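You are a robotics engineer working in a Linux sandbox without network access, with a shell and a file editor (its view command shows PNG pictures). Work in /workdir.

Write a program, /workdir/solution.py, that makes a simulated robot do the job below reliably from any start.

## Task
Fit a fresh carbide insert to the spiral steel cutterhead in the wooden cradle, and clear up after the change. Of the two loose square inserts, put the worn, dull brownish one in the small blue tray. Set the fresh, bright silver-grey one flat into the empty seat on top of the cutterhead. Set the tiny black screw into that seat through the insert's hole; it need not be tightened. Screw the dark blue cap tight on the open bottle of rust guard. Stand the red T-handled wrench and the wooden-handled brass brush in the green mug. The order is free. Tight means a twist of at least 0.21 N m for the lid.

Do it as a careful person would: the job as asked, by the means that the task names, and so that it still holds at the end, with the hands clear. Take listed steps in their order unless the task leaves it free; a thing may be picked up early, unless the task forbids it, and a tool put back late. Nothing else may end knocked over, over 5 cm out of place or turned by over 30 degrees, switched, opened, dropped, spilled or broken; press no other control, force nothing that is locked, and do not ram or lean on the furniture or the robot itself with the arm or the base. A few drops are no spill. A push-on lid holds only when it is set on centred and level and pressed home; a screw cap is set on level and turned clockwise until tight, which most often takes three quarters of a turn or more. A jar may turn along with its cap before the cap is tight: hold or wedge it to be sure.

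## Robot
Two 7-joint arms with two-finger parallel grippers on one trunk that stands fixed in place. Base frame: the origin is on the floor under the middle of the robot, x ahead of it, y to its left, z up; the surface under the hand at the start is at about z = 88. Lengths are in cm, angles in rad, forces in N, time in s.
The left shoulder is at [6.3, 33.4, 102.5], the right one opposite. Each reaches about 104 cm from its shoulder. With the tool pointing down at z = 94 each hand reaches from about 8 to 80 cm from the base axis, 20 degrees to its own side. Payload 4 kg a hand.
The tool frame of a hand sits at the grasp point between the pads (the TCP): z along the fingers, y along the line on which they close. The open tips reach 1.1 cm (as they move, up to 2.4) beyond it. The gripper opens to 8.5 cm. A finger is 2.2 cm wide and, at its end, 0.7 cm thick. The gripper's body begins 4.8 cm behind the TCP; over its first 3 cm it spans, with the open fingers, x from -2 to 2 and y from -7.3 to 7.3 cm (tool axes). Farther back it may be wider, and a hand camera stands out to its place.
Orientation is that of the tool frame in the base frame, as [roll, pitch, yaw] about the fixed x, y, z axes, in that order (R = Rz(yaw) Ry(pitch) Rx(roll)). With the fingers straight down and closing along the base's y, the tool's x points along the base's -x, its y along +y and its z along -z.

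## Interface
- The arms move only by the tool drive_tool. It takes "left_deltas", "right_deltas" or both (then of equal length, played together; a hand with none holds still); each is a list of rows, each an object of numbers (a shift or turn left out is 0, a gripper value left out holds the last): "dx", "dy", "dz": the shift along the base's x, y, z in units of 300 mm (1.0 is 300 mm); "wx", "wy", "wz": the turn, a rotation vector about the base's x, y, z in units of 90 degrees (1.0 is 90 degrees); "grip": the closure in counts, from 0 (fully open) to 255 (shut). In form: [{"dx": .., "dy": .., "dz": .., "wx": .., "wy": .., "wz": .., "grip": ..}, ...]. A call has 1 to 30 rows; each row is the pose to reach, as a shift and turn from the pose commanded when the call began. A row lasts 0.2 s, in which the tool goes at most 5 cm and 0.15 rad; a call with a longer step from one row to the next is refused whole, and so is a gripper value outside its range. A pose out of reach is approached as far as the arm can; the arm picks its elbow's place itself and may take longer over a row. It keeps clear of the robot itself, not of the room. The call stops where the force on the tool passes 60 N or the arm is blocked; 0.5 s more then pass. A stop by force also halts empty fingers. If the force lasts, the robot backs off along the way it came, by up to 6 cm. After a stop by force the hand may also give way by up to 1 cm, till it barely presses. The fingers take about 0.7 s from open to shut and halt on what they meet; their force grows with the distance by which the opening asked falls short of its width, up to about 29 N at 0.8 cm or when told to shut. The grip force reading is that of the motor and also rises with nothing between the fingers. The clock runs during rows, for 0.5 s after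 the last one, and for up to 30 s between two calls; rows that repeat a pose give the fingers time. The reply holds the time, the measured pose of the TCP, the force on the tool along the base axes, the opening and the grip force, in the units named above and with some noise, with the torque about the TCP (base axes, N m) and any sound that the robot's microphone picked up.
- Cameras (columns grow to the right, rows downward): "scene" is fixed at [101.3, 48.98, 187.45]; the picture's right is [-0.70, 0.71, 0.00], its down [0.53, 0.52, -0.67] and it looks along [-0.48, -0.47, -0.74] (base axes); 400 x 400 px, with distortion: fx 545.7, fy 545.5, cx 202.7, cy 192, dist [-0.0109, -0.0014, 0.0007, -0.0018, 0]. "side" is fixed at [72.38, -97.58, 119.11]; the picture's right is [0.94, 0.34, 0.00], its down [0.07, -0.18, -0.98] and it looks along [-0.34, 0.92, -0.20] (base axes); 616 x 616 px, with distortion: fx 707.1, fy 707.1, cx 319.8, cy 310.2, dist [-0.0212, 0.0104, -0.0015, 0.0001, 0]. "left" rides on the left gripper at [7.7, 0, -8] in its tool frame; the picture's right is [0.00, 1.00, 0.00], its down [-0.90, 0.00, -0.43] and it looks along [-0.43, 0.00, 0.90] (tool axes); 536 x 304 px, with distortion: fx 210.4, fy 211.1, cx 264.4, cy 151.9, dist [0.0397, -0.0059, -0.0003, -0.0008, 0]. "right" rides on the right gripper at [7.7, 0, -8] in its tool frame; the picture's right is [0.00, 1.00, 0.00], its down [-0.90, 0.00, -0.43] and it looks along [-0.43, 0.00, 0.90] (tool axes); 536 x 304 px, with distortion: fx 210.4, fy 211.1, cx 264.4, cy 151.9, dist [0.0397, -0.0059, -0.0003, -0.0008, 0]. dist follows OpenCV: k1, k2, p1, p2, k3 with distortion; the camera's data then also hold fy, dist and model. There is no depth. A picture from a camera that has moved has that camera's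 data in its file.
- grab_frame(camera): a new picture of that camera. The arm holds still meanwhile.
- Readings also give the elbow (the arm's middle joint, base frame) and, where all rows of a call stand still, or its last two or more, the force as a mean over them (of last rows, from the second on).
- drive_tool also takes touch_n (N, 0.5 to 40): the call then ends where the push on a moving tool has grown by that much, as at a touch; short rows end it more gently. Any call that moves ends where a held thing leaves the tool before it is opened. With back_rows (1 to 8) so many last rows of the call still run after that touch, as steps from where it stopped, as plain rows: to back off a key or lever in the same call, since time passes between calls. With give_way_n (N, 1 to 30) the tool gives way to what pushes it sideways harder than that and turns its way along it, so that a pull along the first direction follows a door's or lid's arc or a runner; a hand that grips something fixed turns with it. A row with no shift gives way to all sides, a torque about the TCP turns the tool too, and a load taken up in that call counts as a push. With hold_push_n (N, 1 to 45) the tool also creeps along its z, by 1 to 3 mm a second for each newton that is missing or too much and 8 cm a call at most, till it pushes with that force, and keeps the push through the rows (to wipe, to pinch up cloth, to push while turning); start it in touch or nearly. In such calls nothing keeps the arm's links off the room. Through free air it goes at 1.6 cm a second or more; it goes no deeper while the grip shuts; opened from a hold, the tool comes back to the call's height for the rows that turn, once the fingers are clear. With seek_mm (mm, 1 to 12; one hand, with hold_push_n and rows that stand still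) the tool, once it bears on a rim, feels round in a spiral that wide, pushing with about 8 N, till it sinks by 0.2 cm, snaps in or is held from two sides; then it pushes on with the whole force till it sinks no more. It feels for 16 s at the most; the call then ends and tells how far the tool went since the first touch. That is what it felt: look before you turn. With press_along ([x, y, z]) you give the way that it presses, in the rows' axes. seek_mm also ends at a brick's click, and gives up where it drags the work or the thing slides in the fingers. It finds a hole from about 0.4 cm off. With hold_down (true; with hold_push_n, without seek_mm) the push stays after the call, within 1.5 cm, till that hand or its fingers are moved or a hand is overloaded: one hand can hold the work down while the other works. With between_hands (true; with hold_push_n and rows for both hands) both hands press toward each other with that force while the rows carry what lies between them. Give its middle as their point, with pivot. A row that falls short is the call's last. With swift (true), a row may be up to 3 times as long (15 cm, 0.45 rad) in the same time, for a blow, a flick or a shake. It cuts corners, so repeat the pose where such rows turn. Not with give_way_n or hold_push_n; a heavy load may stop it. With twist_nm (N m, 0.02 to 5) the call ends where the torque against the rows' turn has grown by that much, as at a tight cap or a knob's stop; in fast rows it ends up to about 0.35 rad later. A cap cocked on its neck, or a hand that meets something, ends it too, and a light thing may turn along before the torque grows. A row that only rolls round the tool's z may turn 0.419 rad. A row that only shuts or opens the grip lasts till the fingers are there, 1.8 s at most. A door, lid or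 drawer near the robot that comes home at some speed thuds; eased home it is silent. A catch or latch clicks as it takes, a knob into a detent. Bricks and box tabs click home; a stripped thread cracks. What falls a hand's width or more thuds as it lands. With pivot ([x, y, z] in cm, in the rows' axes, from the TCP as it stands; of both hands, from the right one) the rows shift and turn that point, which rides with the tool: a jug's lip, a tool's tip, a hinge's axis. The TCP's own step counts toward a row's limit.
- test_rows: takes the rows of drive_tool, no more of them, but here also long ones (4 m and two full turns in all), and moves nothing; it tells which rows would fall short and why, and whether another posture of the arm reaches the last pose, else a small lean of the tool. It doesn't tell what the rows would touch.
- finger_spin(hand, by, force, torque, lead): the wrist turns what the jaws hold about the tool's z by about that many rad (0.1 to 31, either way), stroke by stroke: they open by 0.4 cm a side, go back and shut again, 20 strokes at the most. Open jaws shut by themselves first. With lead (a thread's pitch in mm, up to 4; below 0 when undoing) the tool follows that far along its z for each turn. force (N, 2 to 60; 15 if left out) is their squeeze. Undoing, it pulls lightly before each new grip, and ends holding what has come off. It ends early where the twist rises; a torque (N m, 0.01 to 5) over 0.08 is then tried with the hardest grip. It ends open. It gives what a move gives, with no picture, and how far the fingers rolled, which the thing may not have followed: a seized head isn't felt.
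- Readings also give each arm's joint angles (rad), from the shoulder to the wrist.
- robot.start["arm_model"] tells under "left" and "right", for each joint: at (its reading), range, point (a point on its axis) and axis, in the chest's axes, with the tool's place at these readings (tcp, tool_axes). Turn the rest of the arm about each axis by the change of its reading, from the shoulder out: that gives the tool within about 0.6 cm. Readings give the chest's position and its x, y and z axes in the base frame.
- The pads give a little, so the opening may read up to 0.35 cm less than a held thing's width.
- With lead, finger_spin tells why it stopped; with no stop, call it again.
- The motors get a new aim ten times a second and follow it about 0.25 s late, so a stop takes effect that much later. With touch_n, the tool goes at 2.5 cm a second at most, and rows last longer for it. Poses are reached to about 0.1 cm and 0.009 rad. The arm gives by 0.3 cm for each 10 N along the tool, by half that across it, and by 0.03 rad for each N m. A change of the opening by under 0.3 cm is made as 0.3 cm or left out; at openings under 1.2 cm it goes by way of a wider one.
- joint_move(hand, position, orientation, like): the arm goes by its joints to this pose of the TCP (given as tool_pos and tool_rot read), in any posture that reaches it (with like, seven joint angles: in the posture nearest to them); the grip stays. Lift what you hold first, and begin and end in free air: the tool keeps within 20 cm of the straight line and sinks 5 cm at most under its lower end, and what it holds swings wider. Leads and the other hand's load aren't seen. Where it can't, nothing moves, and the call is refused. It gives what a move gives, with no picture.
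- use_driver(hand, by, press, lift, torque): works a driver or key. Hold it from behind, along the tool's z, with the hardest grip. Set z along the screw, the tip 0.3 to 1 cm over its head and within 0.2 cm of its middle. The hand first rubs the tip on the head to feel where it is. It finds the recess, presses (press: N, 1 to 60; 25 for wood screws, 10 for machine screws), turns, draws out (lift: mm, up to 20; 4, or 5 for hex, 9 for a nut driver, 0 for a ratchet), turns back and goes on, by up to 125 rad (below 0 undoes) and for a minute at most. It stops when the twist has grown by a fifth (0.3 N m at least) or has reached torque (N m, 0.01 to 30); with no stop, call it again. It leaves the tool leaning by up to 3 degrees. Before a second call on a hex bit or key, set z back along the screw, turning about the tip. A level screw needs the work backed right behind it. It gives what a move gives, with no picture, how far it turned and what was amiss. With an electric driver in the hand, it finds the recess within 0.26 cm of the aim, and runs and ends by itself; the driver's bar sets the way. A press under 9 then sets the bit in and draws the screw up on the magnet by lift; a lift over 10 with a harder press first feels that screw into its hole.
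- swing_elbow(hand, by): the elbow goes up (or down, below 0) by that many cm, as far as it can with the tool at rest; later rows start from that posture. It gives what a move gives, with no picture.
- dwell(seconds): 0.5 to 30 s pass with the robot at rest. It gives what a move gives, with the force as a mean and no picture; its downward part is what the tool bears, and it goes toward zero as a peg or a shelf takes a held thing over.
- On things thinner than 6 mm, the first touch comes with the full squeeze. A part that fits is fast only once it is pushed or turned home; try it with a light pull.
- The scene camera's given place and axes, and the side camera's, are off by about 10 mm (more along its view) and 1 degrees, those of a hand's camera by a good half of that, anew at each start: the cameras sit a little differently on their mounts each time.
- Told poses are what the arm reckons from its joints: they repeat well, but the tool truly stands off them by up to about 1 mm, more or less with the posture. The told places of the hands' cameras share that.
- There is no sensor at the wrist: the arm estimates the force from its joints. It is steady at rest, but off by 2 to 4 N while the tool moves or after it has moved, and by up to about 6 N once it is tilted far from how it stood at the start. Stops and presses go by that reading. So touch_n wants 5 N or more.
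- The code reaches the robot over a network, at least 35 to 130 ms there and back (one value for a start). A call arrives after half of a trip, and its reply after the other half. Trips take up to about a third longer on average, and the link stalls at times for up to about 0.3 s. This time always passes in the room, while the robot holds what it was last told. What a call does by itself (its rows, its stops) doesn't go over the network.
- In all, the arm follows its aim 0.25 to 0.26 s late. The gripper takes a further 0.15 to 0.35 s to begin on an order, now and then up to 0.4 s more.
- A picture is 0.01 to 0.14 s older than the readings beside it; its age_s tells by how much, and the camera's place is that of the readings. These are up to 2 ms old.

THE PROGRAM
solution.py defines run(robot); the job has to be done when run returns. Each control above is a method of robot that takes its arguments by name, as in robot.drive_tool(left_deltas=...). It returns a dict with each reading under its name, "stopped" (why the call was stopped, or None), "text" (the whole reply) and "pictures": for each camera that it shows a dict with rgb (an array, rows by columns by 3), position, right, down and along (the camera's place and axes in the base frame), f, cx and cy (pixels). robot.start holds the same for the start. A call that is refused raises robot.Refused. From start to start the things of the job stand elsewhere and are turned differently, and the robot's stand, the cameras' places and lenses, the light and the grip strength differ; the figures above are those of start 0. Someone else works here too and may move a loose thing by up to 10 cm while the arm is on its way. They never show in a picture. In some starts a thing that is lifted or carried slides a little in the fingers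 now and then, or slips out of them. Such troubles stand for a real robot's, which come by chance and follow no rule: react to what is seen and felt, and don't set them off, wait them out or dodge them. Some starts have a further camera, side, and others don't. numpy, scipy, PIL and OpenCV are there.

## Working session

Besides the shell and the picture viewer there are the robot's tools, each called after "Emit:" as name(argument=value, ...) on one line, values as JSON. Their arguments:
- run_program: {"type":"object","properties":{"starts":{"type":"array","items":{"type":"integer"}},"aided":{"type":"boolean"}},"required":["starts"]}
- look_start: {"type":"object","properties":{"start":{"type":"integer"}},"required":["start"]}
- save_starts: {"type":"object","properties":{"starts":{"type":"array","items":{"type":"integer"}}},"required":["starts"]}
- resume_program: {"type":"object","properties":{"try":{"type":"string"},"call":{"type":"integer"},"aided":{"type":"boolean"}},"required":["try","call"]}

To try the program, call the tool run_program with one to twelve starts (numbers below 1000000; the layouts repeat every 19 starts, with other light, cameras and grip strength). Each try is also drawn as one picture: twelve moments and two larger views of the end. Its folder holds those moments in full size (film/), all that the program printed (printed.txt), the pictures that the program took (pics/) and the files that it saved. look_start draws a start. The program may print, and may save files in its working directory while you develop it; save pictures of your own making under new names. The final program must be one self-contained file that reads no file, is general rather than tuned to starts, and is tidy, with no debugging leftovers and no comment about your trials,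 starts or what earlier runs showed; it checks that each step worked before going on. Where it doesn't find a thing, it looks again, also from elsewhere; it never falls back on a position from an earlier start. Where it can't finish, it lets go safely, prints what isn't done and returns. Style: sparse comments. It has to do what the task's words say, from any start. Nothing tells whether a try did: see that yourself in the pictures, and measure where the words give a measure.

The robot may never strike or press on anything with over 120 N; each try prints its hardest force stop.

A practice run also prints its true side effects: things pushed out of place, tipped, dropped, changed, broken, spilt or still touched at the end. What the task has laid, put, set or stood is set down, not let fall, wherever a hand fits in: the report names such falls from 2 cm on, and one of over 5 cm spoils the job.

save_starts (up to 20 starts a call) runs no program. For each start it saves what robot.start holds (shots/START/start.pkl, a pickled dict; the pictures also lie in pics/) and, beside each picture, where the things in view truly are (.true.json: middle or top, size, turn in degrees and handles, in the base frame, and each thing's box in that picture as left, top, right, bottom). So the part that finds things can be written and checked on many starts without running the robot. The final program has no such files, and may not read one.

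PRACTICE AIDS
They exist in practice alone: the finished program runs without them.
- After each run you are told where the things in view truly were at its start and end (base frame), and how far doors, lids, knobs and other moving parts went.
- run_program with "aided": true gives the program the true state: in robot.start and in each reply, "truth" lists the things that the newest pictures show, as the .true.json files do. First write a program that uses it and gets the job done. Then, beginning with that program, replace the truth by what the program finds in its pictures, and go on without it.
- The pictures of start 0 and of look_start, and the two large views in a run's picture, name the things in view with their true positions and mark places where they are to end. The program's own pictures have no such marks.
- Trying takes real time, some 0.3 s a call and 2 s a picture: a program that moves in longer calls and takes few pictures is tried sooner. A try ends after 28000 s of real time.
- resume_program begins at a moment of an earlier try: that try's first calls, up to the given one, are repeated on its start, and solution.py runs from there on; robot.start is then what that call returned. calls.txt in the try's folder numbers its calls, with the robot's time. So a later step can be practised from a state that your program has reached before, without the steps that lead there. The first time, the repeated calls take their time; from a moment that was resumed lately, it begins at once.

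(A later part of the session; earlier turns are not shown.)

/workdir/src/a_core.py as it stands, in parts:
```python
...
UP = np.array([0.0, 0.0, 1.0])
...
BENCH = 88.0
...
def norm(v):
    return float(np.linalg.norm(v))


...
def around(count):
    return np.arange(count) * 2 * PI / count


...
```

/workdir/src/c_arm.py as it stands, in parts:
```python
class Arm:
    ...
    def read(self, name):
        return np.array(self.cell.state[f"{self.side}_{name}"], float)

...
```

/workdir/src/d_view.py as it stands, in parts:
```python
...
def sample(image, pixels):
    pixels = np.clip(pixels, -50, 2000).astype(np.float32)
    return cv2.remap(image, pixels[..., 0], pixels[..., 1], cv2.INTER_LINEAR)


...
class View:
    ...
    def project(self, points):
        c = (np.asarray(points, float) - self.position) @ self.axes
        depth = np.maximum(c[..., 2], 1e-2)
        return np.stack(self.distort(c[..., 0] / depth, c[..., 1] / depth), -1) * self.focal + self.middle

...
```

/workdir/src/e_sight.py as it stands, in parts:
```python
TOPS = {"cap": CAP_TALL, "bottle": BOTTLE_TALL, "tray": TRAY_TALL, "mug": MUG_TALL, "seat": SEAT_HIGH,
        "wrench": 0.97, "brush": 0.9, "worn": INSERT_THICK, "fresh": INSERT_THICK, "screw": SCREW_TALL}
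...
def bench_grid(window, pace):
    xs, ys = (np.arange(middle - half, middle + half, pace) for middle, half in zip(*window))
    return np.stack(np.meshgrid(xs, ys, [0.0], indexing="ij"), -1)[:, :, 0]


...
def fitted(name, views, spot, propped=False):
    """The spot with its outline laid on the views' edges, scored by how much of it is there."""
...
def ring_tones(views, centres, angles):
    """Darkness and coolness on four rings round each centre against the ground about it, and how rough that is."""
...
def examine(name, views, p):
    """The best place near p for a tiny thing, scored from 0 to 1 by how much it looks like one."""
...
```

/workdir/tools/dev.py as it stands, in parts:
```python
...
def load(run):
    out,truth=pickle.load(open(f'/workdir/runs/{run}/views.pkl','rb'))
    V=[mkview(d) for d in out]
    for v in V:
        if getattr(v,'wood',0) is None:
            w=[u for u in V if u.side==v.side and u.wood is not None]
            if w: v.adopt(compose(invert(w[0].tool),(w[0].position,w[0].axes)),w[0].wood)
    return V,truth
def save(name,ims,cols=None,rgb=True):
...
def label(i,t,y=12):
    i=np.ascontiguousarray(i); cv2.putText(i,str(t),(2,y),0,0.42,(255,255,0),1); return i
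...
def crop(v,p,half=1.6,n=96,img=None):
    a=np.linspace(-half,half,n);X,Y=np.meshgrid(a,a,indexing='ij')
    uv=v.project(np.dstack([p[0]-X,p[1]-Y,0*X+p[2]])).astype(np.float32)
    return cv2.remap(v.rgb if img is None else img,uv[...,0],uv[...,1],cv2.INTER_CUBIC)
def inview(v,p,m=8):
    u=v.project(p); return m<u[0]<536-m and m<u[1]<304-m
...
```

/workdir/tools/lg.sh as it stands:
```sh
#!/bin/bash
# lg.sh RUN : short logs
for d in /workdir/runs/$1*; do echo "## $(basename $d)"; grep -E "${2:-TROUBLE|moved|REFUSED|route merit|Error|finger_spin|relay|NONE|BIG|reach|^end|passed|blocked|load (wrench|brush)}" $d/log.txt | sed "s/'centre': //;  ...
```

Emit:
run_program(starts=[101,104,106,110,111,112,113,114,115,116,117,118], aided=true)

```text
start 101: the program ran to its end; ended at 528 s after 234 calls; force stops 0; side effects: none; picture: runs/059_start101/film.png
truly, at the start (base frame, cm): worn carbide insert middle [39.3, -25.0, 88.1], turned -77.0 degrees; insert tray middle [37.5, -1.6, 88.8], turned -176.0 degrees; carbide insert middle [38.4, -9.9, 88.1], turned 54.0 degrees; top insert seat top [52.9, 12.0, 95.2], turned -108.0 degrees; insert screw middle [44.9, 1.2, 88.4], turned -106.0 degrees; rust guard bottle middle [43.2, -18.6, 96.1], turned 169.0 degrees; star wrench middle [68.8, -8.9, 88.9], turned -93.0 degrees; mug top [31.4, 28.2, 88.7], turned -21.0 degrees; brass brush middle [61.1, 11.9, 88.9], turned -87.0 degrees; lid middle [30.0, -20.0, 88.8], turned -90.0 degrees; polishing block middle [53.4, -21.0, 89.6], turned -5.0 degrees; helical cutterhead middle [52.9, 13.0, 92.3], turned -90.0 degrees; mug middle [33.1, 27.5, 92.7], turned -21.0 degrees; walnut panel middle [55.9, -34.0, 88.9], turned -90.0 degrees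; cutterhead cradle middle [52.9, 12.0, 90.3], turned -90.0 degrees; sanding block middle [53.4, -50.0, 89.5], turned -5.0 degrees
truly, at the end (base frame, cm): worn carbide insert middle [37.6, -1.6, 88.5], turned 5.0 degrees; insert tray middle [37.5, -1.6, 88.8], turned -175.0 degrees; carbide insert middle [53.0, 12.0, 95.4], turned 72.0 degrees; top insert seat top [52.9, 12.0, 95.2], turned -108.0 degrees; insert screw middle [52.9, 12.0, 95.5], turned -27.0 degrees; rust guard bottle middle [43.1, -18.6, 96.1], turned 169.0 degrees; star wrench middle [30.5, 27.9, 94.3], turned -165.0 degrees; mug top [31.4, 28.2, 88.7], turned -21.0 degrees; brass brush middle [33.5, 27.7, 98.7], turned 149.0 degrees; beech blank middle [32.4, -58.0, 90.0], turned -85.0 degrees; wax tin lid middle [45.4, -60.0, 91.6], turned -90.0 degrees; wax tin middle [45.4, -60.0, 89.9], turned -90.0 degrees; pine board middle [41.5, 79.0, 89.4], turned -90.0 degrees; sanding block middle [53.4, -50.0, 89.5], turned -5.0 degrees; mug middle [33.1, 27.5, 92.7], turned -21.0 degrees; wooden mallet middle [44.4, -76.0, 91.0], turned 2.0 degrees
all done

start 104: the program ran to its end; ended at 549 s after 249 calls; force stops 0; side effects: none; picture: runs/059_start104/film.png
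truly, at the start (base frame, cm): worn carbide insert middle [25.4, -27.8, 88.1], turned 76.0 degrees; insert tray middle [43.6, -7.6, 88.8], turned 96.0 degrees; carbide insert middle [51.4, -9.6, 88.1], turned -1.0 degrees; top insert seat top [52.9, 7.0, 95.2], turned -108.0 degrees; insert screw middle [36.2, -16.3, 88.4], turned -99.0 degrees; rust guard bottle middle [26.1, -34.7, 96.1], turned 32.0 degrees; star wrench middle [70.7, -24.1, 88.9], turned 44.0 degrees; mug top [39.3, 27.3, 88.7], turned 123.0 degrees; brass brush middle [61.1, 6.9, 88.9], turned -87.0 degrees; helical cutterhead middle [52.9, 8.0, 92.3], turned -90.0 degrees; cutterhead cradle middle [52.9, 7.0, 90.3], turned -90.0 degrees; mug middle [38.3, 28.8, 92.7], turned 123.0 degrees; lid middle [30.0, -25.0, 88.8], turned -90.0 degrees; polishing block middle [53.4, -26.0, 89.6], turned -5.0 degrees; bench dog middle [68.4, 11.9, 89.1], turned -10.0 degrees; waterstone middle [52.4, 36.0, 89.8], turned -90.0 degrees
truly, at the end (base frame, cm): worn carbide insert middle [43.6, -7.6, 88.5], turned 96.0 degrees; insert tray middle [43.6, -7.6, 88.8], turned 96.0 degrees; carbide insert middle [52.9, 7.0, 95.4], turned -18.0 degrees; top insert seat top [52.9, 7.0, 95.2], turned -108.0 degrees; rust guard bottle middle [25.9, -34.7, 96.1], turned 31.0 degrees; star wrench middle [39.3, 27.8, 94.3], turned 104.0 degrees; mug top [39.3, 27.3, 88.7], turned 123.0 degrees; brass brush middle [37.3, 25.5, 98.5], turned 11.0 degrees; lid middle [25.9, -34.7, 103.8], turned 0.0 degrees; beech blank middle [32.4, -63.0, 90.0], turned -85.0 degrees; wax tin lid middle [45.4, -65.0, 91.6], turned -90.0 degrees; wax tin middle [45.4, -65.0, 89.9], turned -90.0 degrees; pine board middle [41.5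, 74.0, 89.4], turned -90.0 degrees; sanding block middle [53.4, -55.0, 89.5], turned -5.0 degrees; low-angle block plane middle [58.4, 63.5, 90.6], turned -86.0 degrees; mug middle [38.3, 28.8, 92.7], turned 123.0 degrees
all done

start 106: the program ran to its end; ended at 648 s after 316 calls; force stops 0; side effects: none; picture: runs/059_start106/film.png
truly, at the start (base frame, cm): worn carbide insert middle [39.8, -5.7, 88.1], turned -79.0 degrees; insert tray middle [59.5, -6.9, 88.8], turned 148.0 degrees; carbide insert middle [41.0, -9.5, 88.1], turned 176.0 degrees; top insert seat top [47.9, 17.0, 95.2], turned -108.0 degrees; insert screw middle [48.4, -4.0, 88.4], turned 1.0 degrees; rust guard bottle middle [27.4, -37.8, 96.1], turned -112.0 degrees; star wrench middle [76.7, -12.3, 88.9], turned -73.0 degrees; mug top [32.2, 33.7, 88.7], turned -110.0 degrees; brass brush middle [56.1, 16.9, 88.9], turned -87.0 degrees; helical cutterhead middle [47.9, 18.0, 92.3], turned -90.0 degrees; cutterhead cradle middle [47.9, 17.0, 90.3], turned -90.0 degrees; mug middle [31.6, 32.0, 92.7], turned -110.0 degrees; lid middle [25.0, -15.0, 88.8], turned -90.0 degrees; polishing block middle [48.4, -16.0, 89.6], turned -5.0 degrees; bench dog middle [64.2, 5.9, 89.1], turned 5.0 degrees; bench dog middle [63.4, 21.9, 89.1], turned -10.0 degrees
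truly, at the end (base frame, cm): worn carbide insert middle [59.6, -7.1, 88.5], turned 148.0 degrees; insert tray middle [59.5, -6.9, 88.8], turned 148.0 degrees; carbide insert middle [48.0, 17.0, 95.4], turned 162.0 degrees; top insert seat top [47.9, 17.0, 95.2], turned -108.0 degrees; insert screw middle [47.9, 17.0, 95.5], turned -30.0 degrees; rust guard bottle middle [27.4, -37.8, 96.1], turned -112.0 degrees; star wrench middle [31.5, 33.3, 94.3], turned -166.0 degrees; mug top [32.2, 33.7, 88.7], turned -110.0 degrees; brass brush middle [33.0, 32.7, 98.7], turned 29.0 degrees; lid middle [27.4, -37.8, 103.9], turned -132.0 degrees; wax tin lid middle [40.4, -55.0, 91.6], turned -90.0 degrees; beech blank middle [27.4, -53.0, 90.0], turned -85.0 degrees; wax tin middle [40.4, -55.0, 89.9], turned -90.0 degrees; wooden mallet middle [39.4, -71.0, 91.0], turned 2.0 degrees; mug middle [31.6, 32.0, 92.7], turned -110.0 degrees; waterstone middle [47.4, 46.0, 89.8], turned -90.0 degrees
the worn slipped out
all done

start 110: the program ran to its end; ended at 559 s after 244 calls; force stops 0; side effects: none; picture: runs/059_start110/film.png
truly, at the start (base frame, cm): worn carbide insert middle [44.0, 1.8, 88.1], turned 38.0 degrees; insert tray middle [31.3, -8.2, 88.8], turned 159.0 degrees; carbide insert middle [41.7, 3.5, 88.1], turned 45.0 degrees; top insert seat top [52.9, 12.0, 95.2], turned -108.0 degrees; insert screw middle [40.4, -10.0, 88.4], turned 128.0 degrees; rust guard bottle middle [39.4, -42.6, 96.1], turned -51.0 degrees; star wrench middle [69.3, -19.4, 88.9], turned 65.0 degrees; mug top [38.8, 43.9, 88.7], turned 127.0 degrees; brass brush middle [61.1, 11.9, 88.9], turned -87.0 degrees; polishing block middle [53.4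, -21.0, 89.6], turned -5.0 degrees; helical cutterhead middle [52.9, 13.0, 92.3], turned -90.0 degrees; lid middle [30.0, -20.0, 88.8], turned -90.0 degrees; cutterhead cradle middle [52.9, 12.0, 90.3], turned -90.0 degrees; walnut panel middle [55.9, -34.0, 88.9], turned -90.0 degrees; bench dog middle [68.4, 16.9, 89.1], turned -10.0 degrees; bench dog middle [69.2, 0.9, 89.1], turned 5.0 degrees
truly, at the end (base frame, cm): worn carbide insert middle [31.3, -8.3, 88.5], turned -112.0 degrees; insert tray middle [31.3, -8.2, 88.8], turned 159.0 degrees; carbide insert middle [53.0, 12.0, 95.4], turned 68.0 degrees; top insert seat top [52.9, 12.0, 95.2], turned -108.0 degrees; rust guard bottle middle [39.5, -42.7, 96.1], turned -52.0 degrees; star wrench middle [38.5, 44.3, 94.9], turned -170.0 degrees; mug top [38.8, 43.9, 88.7], turned 127.0 degrees; brass brush middle [40.5, 44.2, 98.7], turned 175.0 degrees; lid middle [39.5, -42.7, 103.8], turned -136.0 degrees; beech blank middle [32.4, -58.0, 90.0], turned -85.0 degrees; mug middle [37.7, 45.3, 92.7], turned 127.0 degrees; wax tin lid middle [45.4, -60.0, 91.6], turned -90.0 degrees; wax tin middle [45.4, -60.0, 89.9], turned -90.0 degrees; pine board middle [41.5, 79.0, 89.4], turned -90.0 degrees; sanding block middle [53.4, -50.0, 89.5], turned -5.0 degrees; wooden mallet middle [44.4, -76.0, 91.0], turned 2.0 degrees
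the worn slipped out
all done

start 111: the program ran to its end; ended at 475 s after 213 calls; force stops 0; side effects: none; picture: runs/059_start111/film.png
truly, at the start (base frame, cm): worn carbide insert middle [26.6, -7.3, 88.1], turned -178.0 degrees; insert tray middle [43.6, -12.1, 88.8], turned 94.0 degrees; carbide insert middle [35.0, -19.6, 88.1], turned 84.0 degrees; top insert seat top [52.9, 7.0, 95.2], turned -108.0 degrees; insert screw middle [44.0, -1.4, 88.4], turned -109.0 degrees; rust guard bottle middle [25.0, -40.1, 96.1], turned 8.0 degrees; star wrench middle [64.2, -18.6, 88.9], turned -163.0 degrees; mug top [32.5, 25.1, 88.7], turned 33.0 degrees; brass brush middle [61.1, 6.9, 88.9], turned -87.0 degrees; helical cutterhead middle [52.9, 8.0, 92.3], turned -90.0 degrees; mug middle [34.0, 26.1, 92.7], turned 33.0 degrees; cutterhead cradle middle [52.9, 7.0, 90.3], turned -90.0 degrees; lid middle [30.0, -25.0, 88.8], turned -90.0 degrees; polishing block middle [53.4, -26.0, 89.6], turned -5.0 degrees; walnut panel middle [55.9, -39.0, 88.9], turned -90.0 degrees; waterstone middle [52.4, 36.0, 89.8], turned -90.0 degrees
truly, at the end (base frame, cm): worn carbide insert middle [43.5, -12.1, 88.5], turned 4.0 degrees; insert tray middle [43.6, -12.1, 88.8], turned 94.0 degrees; carbide insert middle [53.0, 7.0, 95.4], turned -18.0 degrees; top insert seat top [52.9, 7.0, 95.2], turned -108.0 degrees; rust guard bottle middle [24.9, -40.1, 96.1], turned 8.0 degrees; star wrench middle [31.6, 25.3, 94.3], turned 178.0 degrees; mug top [32.5, 25.1, 88.7], turned 33.0 degrees; brass brush middle [34.4, 23.9, 98.6], turned 128.0 degrees; lid middle [24.9, -40.1, 103.9], turned 1.0 degrees; beech blank middle [32.4,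 -63.0, 90.0], turned -85.0 degrees; wax tin lid middle [45.4, -65.0, 91.6], turned -90.0 degrees; wax tin middle [45.4, -65.0, 89.9], turned -90.0 degrees; pine board middle [41.5, 74.0, 89.4], turned -90.0 degrees; sanding block middle [53.4, -55.0, 89.5], turned -5.0 degrees; low-angle block plane middle [58.4, 63.5, 90.6], turned -86.0 degrees; beeswax puck middle [56.4, -67.0, 89.1], turned -90.0 degrees
all done

start 112: the program ran to its end; ended at 582 s after 269 calls; force stops 0; side effects: none; picture: runs/059_start112/film.png
truly, at the start (base frame, cm): worn carbide insert middle [39.5, 3.2, 88.1], turned 137.0 degrees; insert tray middle [48.6, -11.0, 88.8], turned 66.0 degrees; carbide insert middle [52.3, -31.6, 88.1], turned -131.0 degrees; top insert seat top [57.9, 12.0, 95.2], turned -108.0 degrees; insert screw middle [29.6, 13.8, 88.4], turned -162.0 degrees; rust guard bottle middle [39.6, -33.2, 96.1], turned -13.0 degrees; star wrench middle [78.6, -17.7, 88.9], turned 146.0 degrees; mug top [32.1, 26.1, 88.7], turned 99.0 degrees; brass brush middle [66.1, 11.9, 88.9], turned -87.0 degrees; mug middle [31.8, 27.9, 92.7], turned 99.0 degrees; helical cutterhead middle [57.9, 13.0, 92.3], turned -90.0 degrees; lid middle [35.0, -20.0, 88.8], turned -90.0 degrees; cutterhead cradle middle [57.9, 12.0, 90.3], turned -90.0 degrees; polishing block middle [58.4, -21.0, 89.6], turned -5.0 degrees
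truly, at the end (base frame, cm): worn carbide insert middle [48.6, -11.0, 88.5], turned -114.0 degrees; insert tray middle [48.6, -11.0, 88.8], turned 66.0 degrees; carbide insert middle [57.9, 12.0, 95.4], turned -18.0 degrees; top insert seat top [57.9, 12.0, 95.2], turned -108.0 degrees; insert screw middle [57.9, 12.0, 95.5], turned -84.0 degrees; rust guard bottle middle [39.7, -33.2, 96.1], turned -12.0 degrees; star wrench middle [32.7, 25.9, 94.3], turned -16.0 degrees; mug top [32.1, 26.1, 88.7], turned 99.0 degrees; brass brush middle [29.8, 26.5, 98.6], turned 13.0 degrees; lid middle [39.7, -33.2, 103.9], turned -134.0 degrees; beech blank middle [37.4, -58.0, 90.0], turned -85.0 degrees; wax tin lid middle [50.4, -60.0, 91.6], turned -90.0 degrees; wax tin middle [50.4, -60.0, 89.9], turned -90.0 degrees; mug middle [31.8, 27.9, 92.7], turned 99.0 degrees; sanding block middle [58.4, -50.0, 89.5], turned -5.0 degrees
the wrench slipped out
all done

start 113: the program ran to its end; ended at 526 s after 241 calls; force stops 0; side effects: none; picture: runs/059_start113/film.png
truly, at the start (base frame, cm): worn carbide insert middle [47.2, -24.6, 88.1], turned -91.0 degrees; insert tray middle [39.7, -7.9, 88.8], turned 86.0 degrees; carbide insert middle [27.6, -11.9, 88.1], turned 82.0 degrees; top insert seat top [52.9, 12.0, 95.2], turned -108.0 degrees; insert screw middle [25.4, 20.3, 88.4], turned 74.0 degrees; rust guard bottle middle [48.5, -8.8, 96.1], turned 70.0 degrees; star wrench middle [66.5, -15.1, 88.9], turned 85.0 degrees; mug top [33.7, 16.1, 88.7], turned -3.0 degrees; brass brush middle [61.1, 11.9, 88.9], turned -87.0 degrees; mug middle [35.5, 16.0, 92.7], turned -3.0 degrees; helical cutterhead middle [52.9, 13.0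, 92.3], turned -90.0 degrees; lid middle [30.0, -20.0, 88.8], turned -90.0 degrees; cutterhead cradle middle [52.9, 12.0, 90.3], turned -90.0 degrees; polishing block middle [53.4, -21.0, 89.6], turned -5.0 degrees; walnut panel middle [55.9, -34.0, 88.9], turned -90.0 degrees; waterstone middle [52.4, 41.0, 89.8], turned -90.0 degrees
truly, at the end (base frame, cm): worn carbide insert middle [39.6, -7.9, 88.5], turned 41.0 degrees; insert tray middle [39.7, -7.9, 88.8], turned 86.0 degrees; carbide insert middle [53.0, 12.0, 95.4], turned 162.0 degrees; top insert seat top [53.0, 12.0, 95.2], turned -108.0 degrees; insert screw middle [53.0, 12.0, 95.5], turned -144.0 degrees; rust guard bottle middle [48.4, -8.8, 96.1], turned 69.0 degrees; star wrench middle [33.0, 17.0, 94.3], turned 163.0 degrees; mug top [33.7, 16.1, 88.7], turned -3.0 degrees; brass brush middle [33.9, 15.3, 98.7], turned -2.0 degrees; beech blank middle [32.4, -58.0, 90.0], turned -85.0 degrees; wax tin lid middle [45.4, -60.0, 91.6], turned -90.0 degrees; wax tin middle [45.4, -60.0, 89.9], turned -90.0 degrees; sanding block middle [53.4, -50.0, 89.5], turned -5.0 degrees; pine board middle [41.4, 79.0, 89.4], turned -90.0 degrees; wooden mallet middle [44.4, -76.0, 91.0], turned 2.0 degrees; beeswax puck middle [56.4, -62.0, 89.1], turned -90.0 degrees
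all done

start 114: the program ran to its end; ended at 491 s after 224 calls; force stops 0; side effects: none; picture: runs/059_start114/film.png
truly, at the start (base frame, cm): worn carbide insert middle [44.7, -28.6, 88.1], turned 27.0 degrees; insert tray middle [50.5, -13.4, 88.8], turned -170.0 degrees; carbide insert middle [44.2, -38.1, 88.1], turned 96.0 degrees; top insert seat top [52.9, 7.0, 95.2], turned -108.0 degrees; insert screw middle [46.1, -19.1, 88.4], turned 156.0 degrees; rust guard bottle middle [35.7, -49.0, 96.1], turned 50.0 degrees; star wrench middle [65.6, -16.4, 88.9], turned -129.0 degrees; mug top [33.8, 3.9, 88.7], turned 60.0 degrees; brass brush middle [61.1, 6.9, 88.9], turned -87.0 degrees; helical cutterhead middle [52.9, 8.0, 92.3], turned -90.0 degrees; mug middle [34.7, 5.5, 92.7], turned 60.0 degrees; cutterhead cradle middle [52.9, 7.0, 90.3], turned -90.0 degrees; lid middle [30.0, -25.0, 88.8], turned -90.0 degrees; bench dog middle [69.2, -4.1, 89.1], turned 5.0 degrees; polishing block middle [53.4, -26.0, 89.6], turned -5.0 degrees; bench dog middle [68.4, 11.9, 89.1], turned -10.0 degrees
truly, at the end (base frame, cm): worn carbide insert middle [50.6, -13.3, 88.5], turned -80.0 degrees; insert tray middle [50.5, -13.4, 88.8], turned -170.0 degrees; carbide insert middle [53.0, 7.0, 95.4], turned -18.0 degrees; top insert seat top [53.0, 7.0, 95.2], turned -108.0 degrees; insert screw middle [53.0, 7.0, 95.5], turned -27.0 degrees; rust guard bottle middle [35.5, -49.0, 96.1], turned 50.0 degrees; star wrench middle [33.2, 3.7, 94.3], turned -151.0 degrees; mug top [33.8, 3.9, 88.7], turned 60.0 degrees; brass brush middle [35.4, 4.0, 98.7], turned -30.0 degrees; lid middle [35.5, -49.0, 103.9], turned -133.0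 degrees; beech blank middle [32.4, -63.0, 90.0], turned -85.0 degrees; wax tin lid middle [45.4, -65.0, 91.6], turned -90.0 degrees; wax tin middle [45.4, -65.0, 89.9], turned -90.0 degrees; sanding block middle [53.4, -55.0, 89.5], turned -5.0 degrees; beeswax puck middle [56.4, -67.0, 89.1], turned -90.0 degrees; wooden mallet middle [44.4, -81.0, 91.0], turned 2.0 degrees
the brush slipped out
all done

start 115: the program ran to its end; ended at 441 s after 201 calls; force stops 0; side effects: none; picture: runs/059_start115/film.png
truly, at the start (base frame, cm): worn carbide insert middle [28.7, -27.8, 88.1], turned 154.0 degrees; insert tray middle [34.5, -3.0, 88.8], turned 115.0 degrees; carbide insert middle [29.6, -10.8, 88.1], turned 68.0 degrees; top insert seat top [52.9, 12.0, 95.2], turned -108.0 degrees; insert screw middle [28.8, 25.2, 88.4], turned -129.0 degrees; rust guard bottle middle [44.6, -24.7, 96.1], turned -12.0 degrees; star wrench middle [80.0, -13.2, 88.9], turned -78.0 degrees; mug top [38.2, 44.1, 88.7], turned 47.0 degrees; brass brush middle [61.1, 11.9, 88.9], turned -87.0 degrees; helical cutterhead middle [52.9, 13.0, 92.3], turned -90.0 degrees; lid middle [30.0, -20.0, 88.8], turned -90.0 degrees; cutterhead cradle middle [52.9, 12.0, 90.3], turned -90.0 degrees; polishing block middle [53.4, -21.0, 89.6], turned -5.0 degrees; bench dog middle [68.4, 16.9, 89.1], turned -10.0 degrees; mug middle [39.4, 45.4, 92.7], turned 47.0 degrees; walnut panel middle [55.9, -34.0, 88.9], turned -90.0 degrees
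truly, at the end (base frame, cm): worn carbide insert middle [34.5, -3.0, 88.5], turned 25.0 degrees; insert tray middle [34.5, -3.0, 88.8], turned 115.0 degrees; carbide insert middle [52.9, 12.0, 95.4], turned 162.0 degrees; top insert seat top [52.9, 12.0, 95.2], turned -108.0 degrees; insert screw middle [52.9, 12.0, 95.5], turned 34.0 degrees; rust guard bottle middle [44.6, -24.8, 96.1], turned -13.0 degrees; star wrench middle [39.0, 44.3, 94.4], turned 1.0 degrees; mug top [38.2, 44.1, 88.7], turned 47.0 degrees; brass brush middle [36.7, 44.0, 98.7], turned -179.0 degrees; beech blank middle [32.4, -58.0, 90.0], turned -85.0 degrees; mug middle [39.4, 45.4, 92.7], turned 47.0 degrees; wax tin lid middle [45.4, -60.0, 91.6], turned -90.0 degrees; wax tin middle [45.4, -60.0, 89.9], turned -90.0 degrees; lid middle [44.6, -24.8, 103.8], turned 135.0 degrees; sanding block middle [53.4, -50.0, 89.5], turned -5.0 degrees; pine board middle [41.5, 79.0, 89.4], turned -90.0 degrees
all done

start 116: the program ran to its end; ended at 528 s after 240 calls; force stops 0; side effects: none; picture: runs/059_start116/film.png
truly, at the start (base frame, cm): worn carbide insert middle [31.0, 19.6, 88.1], turned 140.0 degrees; insert tray middle [52.1, -3.2, 88.8], turned 179.0 degrees; carbide insert middle [39.9, -11.5, 88.1], turned 64.0 degrees; top insert seat top [52.9, 22.0, 95.2], turned -108.0 degrees; insert screw middle [50.4, 2.4, 88.4], turned 20.0 degrees; rust guard bottle middle [26.3, -17.6, 96.1], turned -30.0 degrees; star wrench middle [78.1, 0.0, 88.9], turned 164.0 degrees; mug top [32.8, 12.2, 88.7], turned -179.0 degrees; brass brush middle [61.1, 21.9, 88.9], turned -87.0 degrees; mug middle [31.0, 12.2, 92.7], turned -179.0 degrees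; polishing block middle [53.4, -11.0, 89.6], turned -5.0 degrees; lid middle [30.0, -10.0, 88.8], turned -90.0 degrees; walnut panel middle [55.9, -24.0, 88.9], turned -90.0 degrees; helical cutterhead middle [52.9, 23.0, 92.3], turned -90.0 degrees; sanding block middle [53.4, -40.0, 89.5], turned -5.0 degrees; cutterhead cradle middle [52.9, 22.0, 90.3], turned -90.0 degrees
truly, at the end (base frame, cm): worn carbide insert middle [52.2, -3.2, 88.5], turned 134.0 degrees; insert tray middle [52.1, -3.2, 88.8], turned 179.0 degrees; carbide insert middle [52.9, 22.0, 95.4], turned 162.0 degrees; top insert seat top [52.9, 22.0, 95.2], turned -108.0 degrees; insert screw middle [52.9, 22.0, 95.5], turned 28.0 degrees; rust guard bottle middle [26.2, -17.5, 96.1], turned -31.0 degrees; star wrench middle [32.1, 13.0, 94.3], turned 149.0 degrees; mug top [32.8, 12.2, 88.7], turned -179.0 degrees; brass brush middle [34.0, 11.9, 98.7], turned -14.0 degrees; beech blank middle [32.4, -48.0, 90.0], turned -85.0 degrees; wax tin lid middle [45.4, -50.0, 91.6], turned -90.0 degrees; wax tin middle [45.4, -50.0, 89.9], turned -90.0 degrees; wooden mallet middle [44.4, -66.0, 91.0], turned 2.0 degrees; waterstone middle [52.4, 51.0, 89.8], turned -90.0 degrees; beeswax puck middle [56.4, -52.0, 89.1], turned -90.0 degrees; sanding block middle [53.4, -40.0, 89.5], turned -5.0 degrees
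all done

start 117: the program ran to its end; ended at 620 s after 296 calls; force stops 0; side effects: none; picture: runs/059_start117/film.png
truly, at the start (base frame, cm): worn carbide insert middle [37.2, -33.9, 88.1], turned -165.0 degrees; insert tray middle [48.5, -15.0, 88.8], turned -1.0 degrees; carbide insert middle [46.1, -25.9, 88.1], turned 54.0 degrees; top insert seat top [52.9, 7.0, 95.2], turned -108.0 degrees; insert screw middle [44.0, 15.2, 88.4], turned 19.0 degrees; rust guard bottle middle [37.3, -47.3, 96.1], turned -96.0 degrees; star wrench middle [76.0, -16.7, 88.9], turned -111.0 degrees; mug top [34.3, 27.4, 88.7], turned -98.0 degrees; brass brush middle [61.1, 6.9, 88.9], turned -87.0 degrees; helical cutterhead middle [52.9, 8.0, 92.3], turned -90.0 degrees; cutterhead cradle middle [52.9, 7.0, 90.3], turned -90.0 degrees; mug middle [34.1, 25.6, 92.7], turned -98.0 degrees; lid middle [30.0, -25.0, 88.8], turned -90.0 degrees; bench dog middle [68.4, 11.9, 89.1], turned -10.0 degrees; waterstone middle [52.4, 36.0, 89.8], turned -90.0 degrees; bench dog middle [69.2, -4.1, 89.1], turned 5.0 degrees
truly, at the end (base frame, cm): worn carbide insert middle [48.4, -15.0, 88.5], turned 90.0 degrees; insert tray middle [48.5, -15.0, 88.8], turned 0.0 degrees; carbide insert middle [52.9, 7.0, 95.4], turned -18.0 degrees; top insert seat top [52.9, 7.0, 95.2], turned -108.0 degrees; insert screw middle [52.9, 7.0, 95.5], turned 89.0 degrees; rust guard bottle middle [37.5, -47.3, 96.1], turned -96.0 degrees; star wrench middle [33.7, 27.1, 94.3], turned -180.0 degrees; mug top [34.3, 27.4, 88.7], turned -98.0 degrees; brass brush middle [35.5, 27.0, 98.7], turned 145.0 degrees; lid middle [37.5, -47.3, 103.8], turned 90.0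 degrees; beech blank middle [32.4, -63.0, 90.0], turned -85.0 degrees; wax tin lid middle [45.4, -65.0, 91.6], turned -90.0 degrees; wax tin middle [45.4, -65.0, 89.9], turned -90.0 degrees; pine board middle [41.5, 74.0, 89.4], turned -90.0 degrees; sanding block middle [53.4, -55.0, 89.5], turned -5.0 degrees; low-angle block plane middle [58.4, 63.5, 90.6], turned -86.0 degrees
all done

start 118: the program ran to its end; ended at 533 s after 239 calls; force stops 0; side effects: none; picture: runs/059_start118/film.png
truly, at the start (base frame, cm): worn carbide insert middle [33.7, 5.4, 88.1], turned 66.0 degrees; insert tray middle [24.9, 3.7, 88.8], turned -116.0 degrees; carbide insert middle [40.5, -26.4, 88.1], turned -25.0 degrees; top insert seat top [47.9, 17.0, 95.2], turned -108.0 degrees; insert screw middle [32.3, 20.2, 88.4], turned 158.0 degrees; rust guard bottle middle [22.4, -30.3, 96.1], turned 144.0 degrees; star wrench middle [70.5, -6.0, 88.9], turned -12.0 degrees; mug top [30.0, 48.2, 88.7], turned 65.0 degrees; brass brush middle [56.1, 16.9, 88.9], turned -87.0 degrees; lid middle [25.0, -15.0, 88.8], turned -90.0 degrees; helical cutterhead middle [47.9, 18.0, 92.3], turned -90.0 degrees; polishing block middle [48.4, -16.0, 89.6], turned -5.0 degrees; cutterhead cradle middle [47.9, 17.0, 90.3], turned -90.0 degrees; walnut panel middle [50.9, -29.0, 88.9], turned -90.0 degrees; bench dog middle [63.4, 21.9, 89.1], turned -10.0 degrees; bench dog middle [64.2, 5.9, 89.1], turned 5.0 degrees
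truly, at the end (base frame, cm): worn carbide insert middle [24.9, 3.7, 88.5], turned 64.0 degrees; insert tray middle [24.9, 3.7, 88.8], turned -116.0 degrees; carbide insert middle [48.0, 17.0, 95.4], turned -17.0 degrees; top insert seat top [47.9, 17.0, 95.2], turned -108.0 degrees; rust guard bottle middle [22.3, -30.3, 96.1], turned 144.0 degrees; star wrench middle [30.7, 48.3, 94.3], turned 16.0 degrees; mug top [30.0, 48.2, 88.7], turned 65.0 degrees; brass brush middle [27.9, 47.5, 98.7], turned 60.0 degrees; mug middle [30.8, 49.8, 92.7], turned 65.0 degrees; wax tin lid middle [40.4, -55.0, 91.6], turned -90.0 degrees; beech blank middle [27.4, -53.0, 90.0], turned -85.0 degrees; lid middle [22.3, -30.3, 103.9], turned 1.0 degrees; wax tin middle [40.4, -55.0, 89.9], turned -90.0 degrees; wooden mallet middle [39.4, -71.0, 91.0], turned 2.0 degrees; waterstone middle [47.4, 46.0, 89.8], turned -90.0 degrees; beeswax puck middle [51.4, -57.0, 89.1], turned -90.0 degrees
all done
```

```bash
cd /workdir; tools/lg.sh 059 "TROUBLE|moved|REFUSED|Error|NONE|BIG|reach|leant" 150; echo; sed -n '/== step worn/,/== step fresh/p' runs/059_start106/log.txt | cut -c1-150 | head -50
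```

```text
## 059_start101
  locate fresh 1 NONE true {[30.9, -14.5, 88.1], yaw: 57.0, tilt: 0, z: [88.0, 88.2]} cpu 0.23
  sight fresh v28 NONE true {[30.9, -14.5, 88.1], yaw: 57.0, tilt: 0, z: [88.0, 88.2]}
## 059_start104
## 059_start106
  locate worn 12 score 0.68 at [ 38.5 -51.5] yaw 5 err [ -1.29 -45.79] -6 BIG cpu 1.96
  locate worn 1 NONE true {[39.8, -5.7, 88.1], yaw: -79.0, tilt: 0, z: [88.0, 88.2]} cpu 0.2
  sight worn v19 NONE true {[39.8, -5.7, 88.1], yaw: -79.0, tilt: 0, z: [88.0, 88.2]}
  locate worn 2 NONE true {[39.8, -5.7, 88.1], yaw: -79.0, tilt: 0, z: [88.0, 88.2]} cpu 0.38
  locate worn 3 NONE true {[39.8, -5.7, 88.1], yaw: -79.0, tilt: 0, z: [88.0, 88.2]} cpu 0.56
  TROUBLE in take the worn slipped out
  locate worn 2 NONE true {[40.0, -5.7, 88.1], yaw: -82.0, tilt: 0, z: [88.0, 88.2]} cpu 0.48
  locate worn 3 NONE true {[40.0, -5.7, 88.1], yaw: -82.0, tilt: 0, z: [88.0, 88.2]} cpu 0.66
## 059_start110
  TROUBLE in take the worn slipped out
   !! moved star wrench [38.2, 43.6, 94.5] -> [38.5, 44.3, 94.9] yaw -165.0 -172.0 tilt 45
## 059_start111
## 059_start112
## 059_start113
## 059_start114
  TROUBLE in take the brush slipped out
## 059_start115
## 059_start116
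## 059_start117
  locate worn 12 score 0.42 at [64.9 23.4] yaw 85 err [27.72 57.25] -20 BIG cpu 1.97
  locate worn 1 NONE true {[37.2, -33.9, 88.1], yaw: -165.0, tilt: 0, z: [88.0, 88.2]} cpu 0.27
  sight worn v19 NONE true {[37.2, -33.9, 88.1], yaw: -165.0, tilt: 0, z: [88.0, 88.2]}
  locate worn 2 NONE true {[37.2, -33.9, 88.1], yaw: -165.0, tilt: 0, z: [88.0, 88.2]} cpu 0.47
  locate worn 3 NONE true {[37.2, -33.9, 88.1], yaw: -165.0, tilt: 0, z: [88.0, 88.2]} cpu 0.65
  locate worn 12 score 0.51 at [ 40.6 -65.3] yaw 22 err [  3.45 -31.43] 7 BIG cpu 2.2
  locate worn 1 NONE true {[37.2, -33.9, 88.1], yaw: -165.0, tilt: 0, z: [88.0, 88.2]} cpu 0.22
  sight worn v35 NONE true {[37.2, -33.9, 88.1], yaw: -165.0, tilt: 0, z: [88.0, 88.2]}
  locate worn 2 NONE true {[37.2, -33.9, 88.1], yaw: -165.0, tilt: 0, z: [88.0, 88.2]} cpu 0.4
  locate worn 3 NONE true {[37.2, -33.9, 88.1], yaw: -165.0, tilt: 0, z: [88.0, 88.2]} cpu 0.46
## 059_start118

== step worn #63 t 178.3
  reset left [-0.17  0.2   0.05  1.   -0.01  1.94  0.02]
  reset right [-0.2   0.21  0.02  1.   -0.    1.94  0.01]
  locate worn 1 NONE true {'centre': [39.8, -5.7, 88.1], 'yaw': -79.0, 'tilt': 0, 'foot_top_z': [88.0, 88.2]} cpu 0.2
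  sight worn v19 NONE true {'centre': [39.8, -5.7, 88.1], 'yaw': -79.0, 'tilt': 0, 'foot_top_z': [88.0, 88.2]}
  locate worn 2 NONE true {'centre': [39.8, -5.7, 88.1], 'yaw': -79.0, 'tilt': 0, 'foot_top_z': [88.0, 88.2]} cpu 0.38
  locate worn 3 NONE true {'centre': [39.8, -5.7, 88.1], 'yaw': -79.0, 'tilt': 0, 'foot_top_z': [88.0, 88.2]} cpu 0.56
  locate worn 12 score 0.29 at [39.8 -5.6] yaw 28 err [0.03 0.05] 17 cpu 1.92
  sight worn v35 score 0.94 at [39.8 -5.7] yaw 10 err [-0.01  0.  ] -1
  sight worn v36 score 0.65 at [39.8 -5.7] yaw 10 err [-0.04  0.01] -1
  sight worn v37 score 0.79 at [39.8 -5.7] yaw 11 err [ 0.02 -0.04] -0
  plan worn right 1.56 True [39.8 -5.7 90.4] yaw 101 lean 0 cpu 4.68
   # 120 drive_tool 272.6 ['stopped in row 9 (right hand): touch']
  feel True right #120 t 272.6 [39.88 -5.72 90.4 ] F [-1.4  0.8  2.1] open 2.27 0.1
    squeeze 1.42 1.51 13.1 90.42
    squeeze 1.44 1.48 0.9 90.42
    squeeze 1.42 1.51 10.3 90.42
  squeezed right #126 t 282.1 [39.8  -5.7  90.42] F [0.7 0.4 4. ] open 1.51 10.3
  load worn v38 share 0.22 [0.   0.   2.17] pitch 0.0 err [-0.06 -0.14 -2.88] tilt 0 open 1.37 0.0
  TROUBLE in take the worn slipped out
  locate worn 2 NONE true {'centre': [40.0, -5.7, 88.1], 'yaw': -82.0, 'tilt': 0, 'foot_top_z': [88.0, 88.2]} cpu 0.48
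  locate worn 3 NONE true {'centre': [40.0, -5.7, 88.1], 'yaw': -82.0, 'tilt': 0, 'foot_top_z': [88.0, 88.2]} cpu 0.66
  locate worn 12 score 0.75 at [40.1 -5.7] yaw 6 err [0.1  0.01] -2 cpu 1.76
== step worn #166 t 348.0
  sight worn v54 score 0.54 at [40.4 -5.9] yaw 3 err [ 0.35 -0.2 ] -5
  sight worn v55 score 0.77 at [40.1 -5.9] yaw 8 err [ 0.08 -0.24] -0
  plan worn right 1.56 True [40.1 -5.9 90.4] yaw -82 lean 0 cpu 0.25
   # 173 drive_tool 362.4 ['stopped in row 10 (right hand): touch']
  feel True right #173 t 362.4 [40.08 -5.94 90.38] F [2.2 0.6 2.7] open 2.27 0.5
    squeeze 1.42 1.48 11.4 90.41
  squeezed right #175 t 367.1 [40.03 -5.95 90.41] F [0.6 1.1 4.9] open 1.48 11.4
  load worn v56 share 0.64 [0.   0.   2.16] pitch 0.0 err [ 0.29 -0.01  0.  ] tilt 0 open 1.48 11.3
  took right #177 t 369.1 [40.14 -5.89 93.28] F [ 1.2  0.  -0.2] open 1.48 11.3
  sight tray v57 score 0.95 at [59.5 -6.9] yaw -31 err [-0.03 -0.01] 1
   # 182 drive_tool 382.0 ['stopped in row 12 (right hand): touch']
  feel True right #182 t 382.0 [59.45 -6.93 90.82] F [0.4 1.2 3.3] open 1.48 10.7
  confirm worn v58 share 0.97 off [ 0.26 -0.13]
   result worn {'centre': [59.6, -7.1, 88.5], 'yaw': 148.0, 'tilt': 0, 'foot_top_z': [88.4, 88.6]}
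== step fresh #185 t 384.7
```

```bash
cd /workdir/tools; cat > /tmp/a.py <<'E'
exec(open('/workdir/tools/dev.py').read())
def parts(name,views,p):
    centres, angles = bench_grid((p[:2], (0.66, 0.66)), 0.06).reshape(-1, 3) + UP * (BENCH + TOPS[name]), around(24)
    tones, rough = ring_tones(views, centres, angles)
    rings = tones.mean(2)
    dark, face = rings[..., 0].T, (rings[:, 2] - rings[:, 3]) * [1, 2]
    rim, edge = dark[1] - (dark[0] + dark[2]) / 2, np.linalg.norm(face, axis=1)
    at=np.argmax(rim+edge); e=examine(name,views,p)
    return np.r_[dark[:4,at],rings[at,2,1],rough[at],np.abs(tones[at, 2, :, 0] - dark[2, at]).mean(),rim[at],edge[at],e.score,fitted(name,views,e).score]
rows=[]
print('dark0..3 cool rough even rim edge merit share')
for run,idx,p in (('059_start106',range(12),[38.5,-51.5]),('059_start106',range(12),[39.8,-5.7]),('059_start106',(39,40,41),[40,-5.7]),('059_start117',range(12),[64.9,23.4]),('059_start117',range(23,35),[40.6,-65.3]),('059_start117',range(12),[37.2,-33.9]),('059_start117',range(23,35),[37.2,-33.9])):
    V,T=load(run); p=np.r_[p,88.25]
    vs=[V[i] for i in idx if inview(V[i],p) and sample(V[i].free,V[i].project(p)[None,None])>0.5]
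    print(run,p,len(vs),parts('worn',vs,p))
    ims=[label(crop(v,p,2.4,128),f'{p[0]} v{v.index}') for v in vs][:8]
    rows+=ims+[np.zeros((128,128,3))]*(8-len(ims))
save('a',rows,8)
E
python3 /tmp/a.py
```

```text
dark0..3 cool rough even rim edge merit share
059_start106 [ 38.5  -51.5   88.25] 1 [ 0.367  0.42   0.341  0.184 -0.092  0.167  0.171  0.067  0.184  0.     0.5  ]
059_start106 [39.8  -5.7  88.25] 6 [0.241 0.264 0.116 0.059 0.024 0.017 0.034 0.085 0.061 0.551 0.667]
059_start106 [40.   -5.7  88.25] 3 [0.268 0.279 0.16  0.083 0.018 0.016 0.035 0.066 0.078 0.529 0.64 ]
059_start117 [64.9  23.4  88.25] 4 [0.471 0.355 0.158 0.031 0.095 0.049 0.091 0.04  0.163 0.472 0.821]Traceback (most recent call last):
  File "/tmp/a.py", line 15, in <module>
    print(run,p,len(vs),parts('worn',vs,p))
                        ~~~~~^^^^^^^^^^^^^
  File "/tmp/a.py", line 9, in parts
    return np.r_[dark[:4,at],rings[at,2,1],rough[at],np.abs(tones[at, 2, :, 0] - dark[2, at]).mean(),rim[at],edge[at],e.score,fitted(name,views,e).score]
                                                                                                                              ~~~~~~^^^^^^^^^^^^^^
  File "/workdir/src/e_sight.py", line 101, in fitted
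    (p, R), share = snap(views, lying(looks_of(name)[1], spot), (spot.p, turn(UP * spot.yaw)), slack, reaches)
                    ~~~~^^^^^^^^^^^^^^^^^^^^^^^^^^^^^^^^^^^^^^^^^^^^^^^^^^^^^^^^^^^^^^^^^^^^^^^^^^^^^^^^^^^^^^
  File "/workdir/src/d_view.py", line 155, in snap
    found = np.vstack(found)
    return _nx.concatenate(arrs, 0, dtype=dtype, casting=casting)
           ~~~~~~~~~~~~~~~^^^^^^^^^^^^^^^^^^^^^^^^^^^^^^^^^^^^^^^
ValueError: need at least one array to concatenate
```

View /workdir/view/a.png

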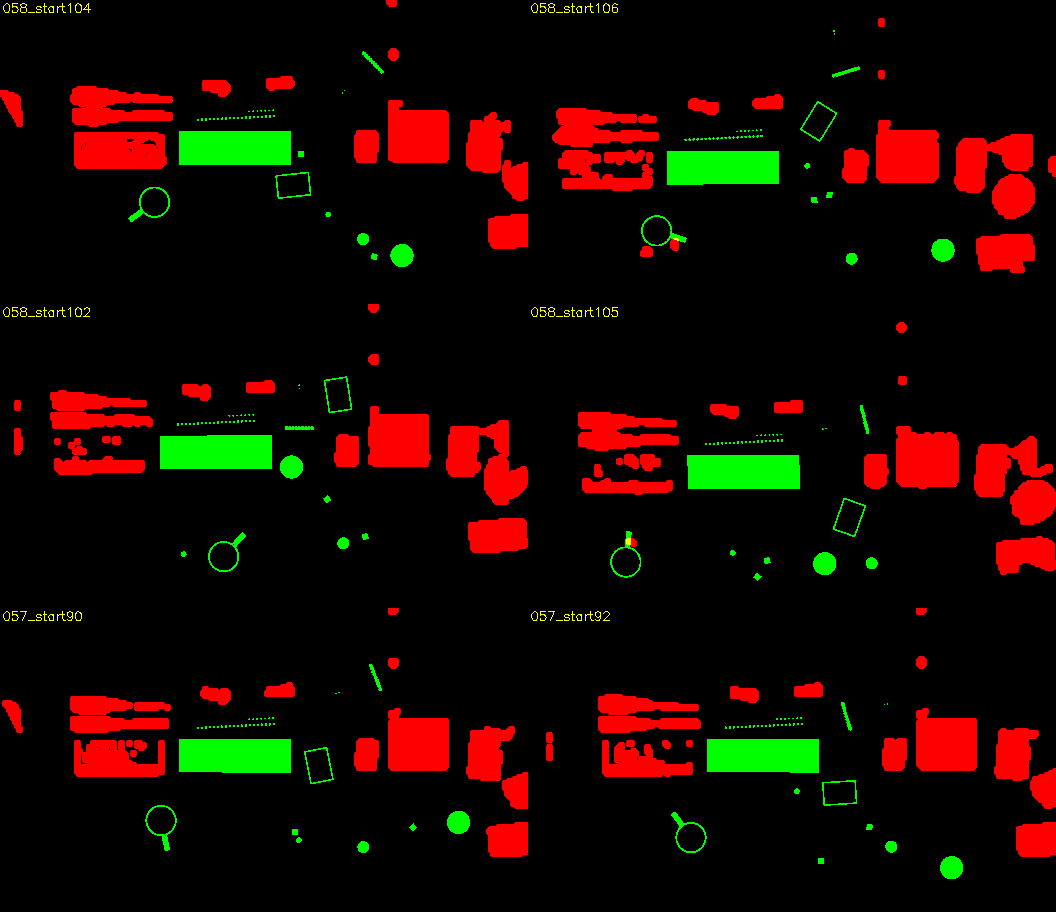

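```bash
cd /workdir/tools; sed -i 's/vs=\[V\[i\] for i in idx if inview(V\[i\],p) and .*/vs=[V[i] for i in idx if inview(V[i],p,0)]/; s/parts(.worn.,vs,p))/parts("worn",[V[i] for i in idx],p))/' /tmp/a.py; python3 /tmp/a.py
```

```text
dark0..3 cool rough even rim edge merit share
059_start106 [ 38.5  -51.5   88.25] 2 [ 0.199  0.294  0.203  0.063 -0.046  0.035  0.207  0.093  0.16   0.779  0.707]
059_start106 [39.8  -5.7  88.25] 7 [0.226 0.256 0.13  0.067 0.021 0.016 0.046 0.078 0.066 0.533 0.697]
059_start106 [40.   -5.7  88.25] 3 [0.268 0.279 0.16  0.083 0.018 0.016 0.035 0.066 0.078 0.529 0.64 ]
059_start117 [64.9  23.4  88.25] 5 [0.471 0.355 0.158 0.031 0.095 0.049 0.091 0.04  0.163 0.472 0.845]
059_start117 [ 40.6  -65.3   88.25] 1 [ 0.451  0.413  0.326  0.106 -0.101  0.023  0.107  0.025  0.273  0.65   0.778]
059_start117 [ 37.2  -33.9   88.25] 4 [0.172 0.2   0.184 0.082 0.031 0.029 0.094 0.022 0.103 0.377 0.861]
059_start117 [ 37.2  -33.9   88.25] 4 [0.268 0.17  0.005 0.008 0.086 0.026 0.036 0.033 0.085 0.218 0.934]
```

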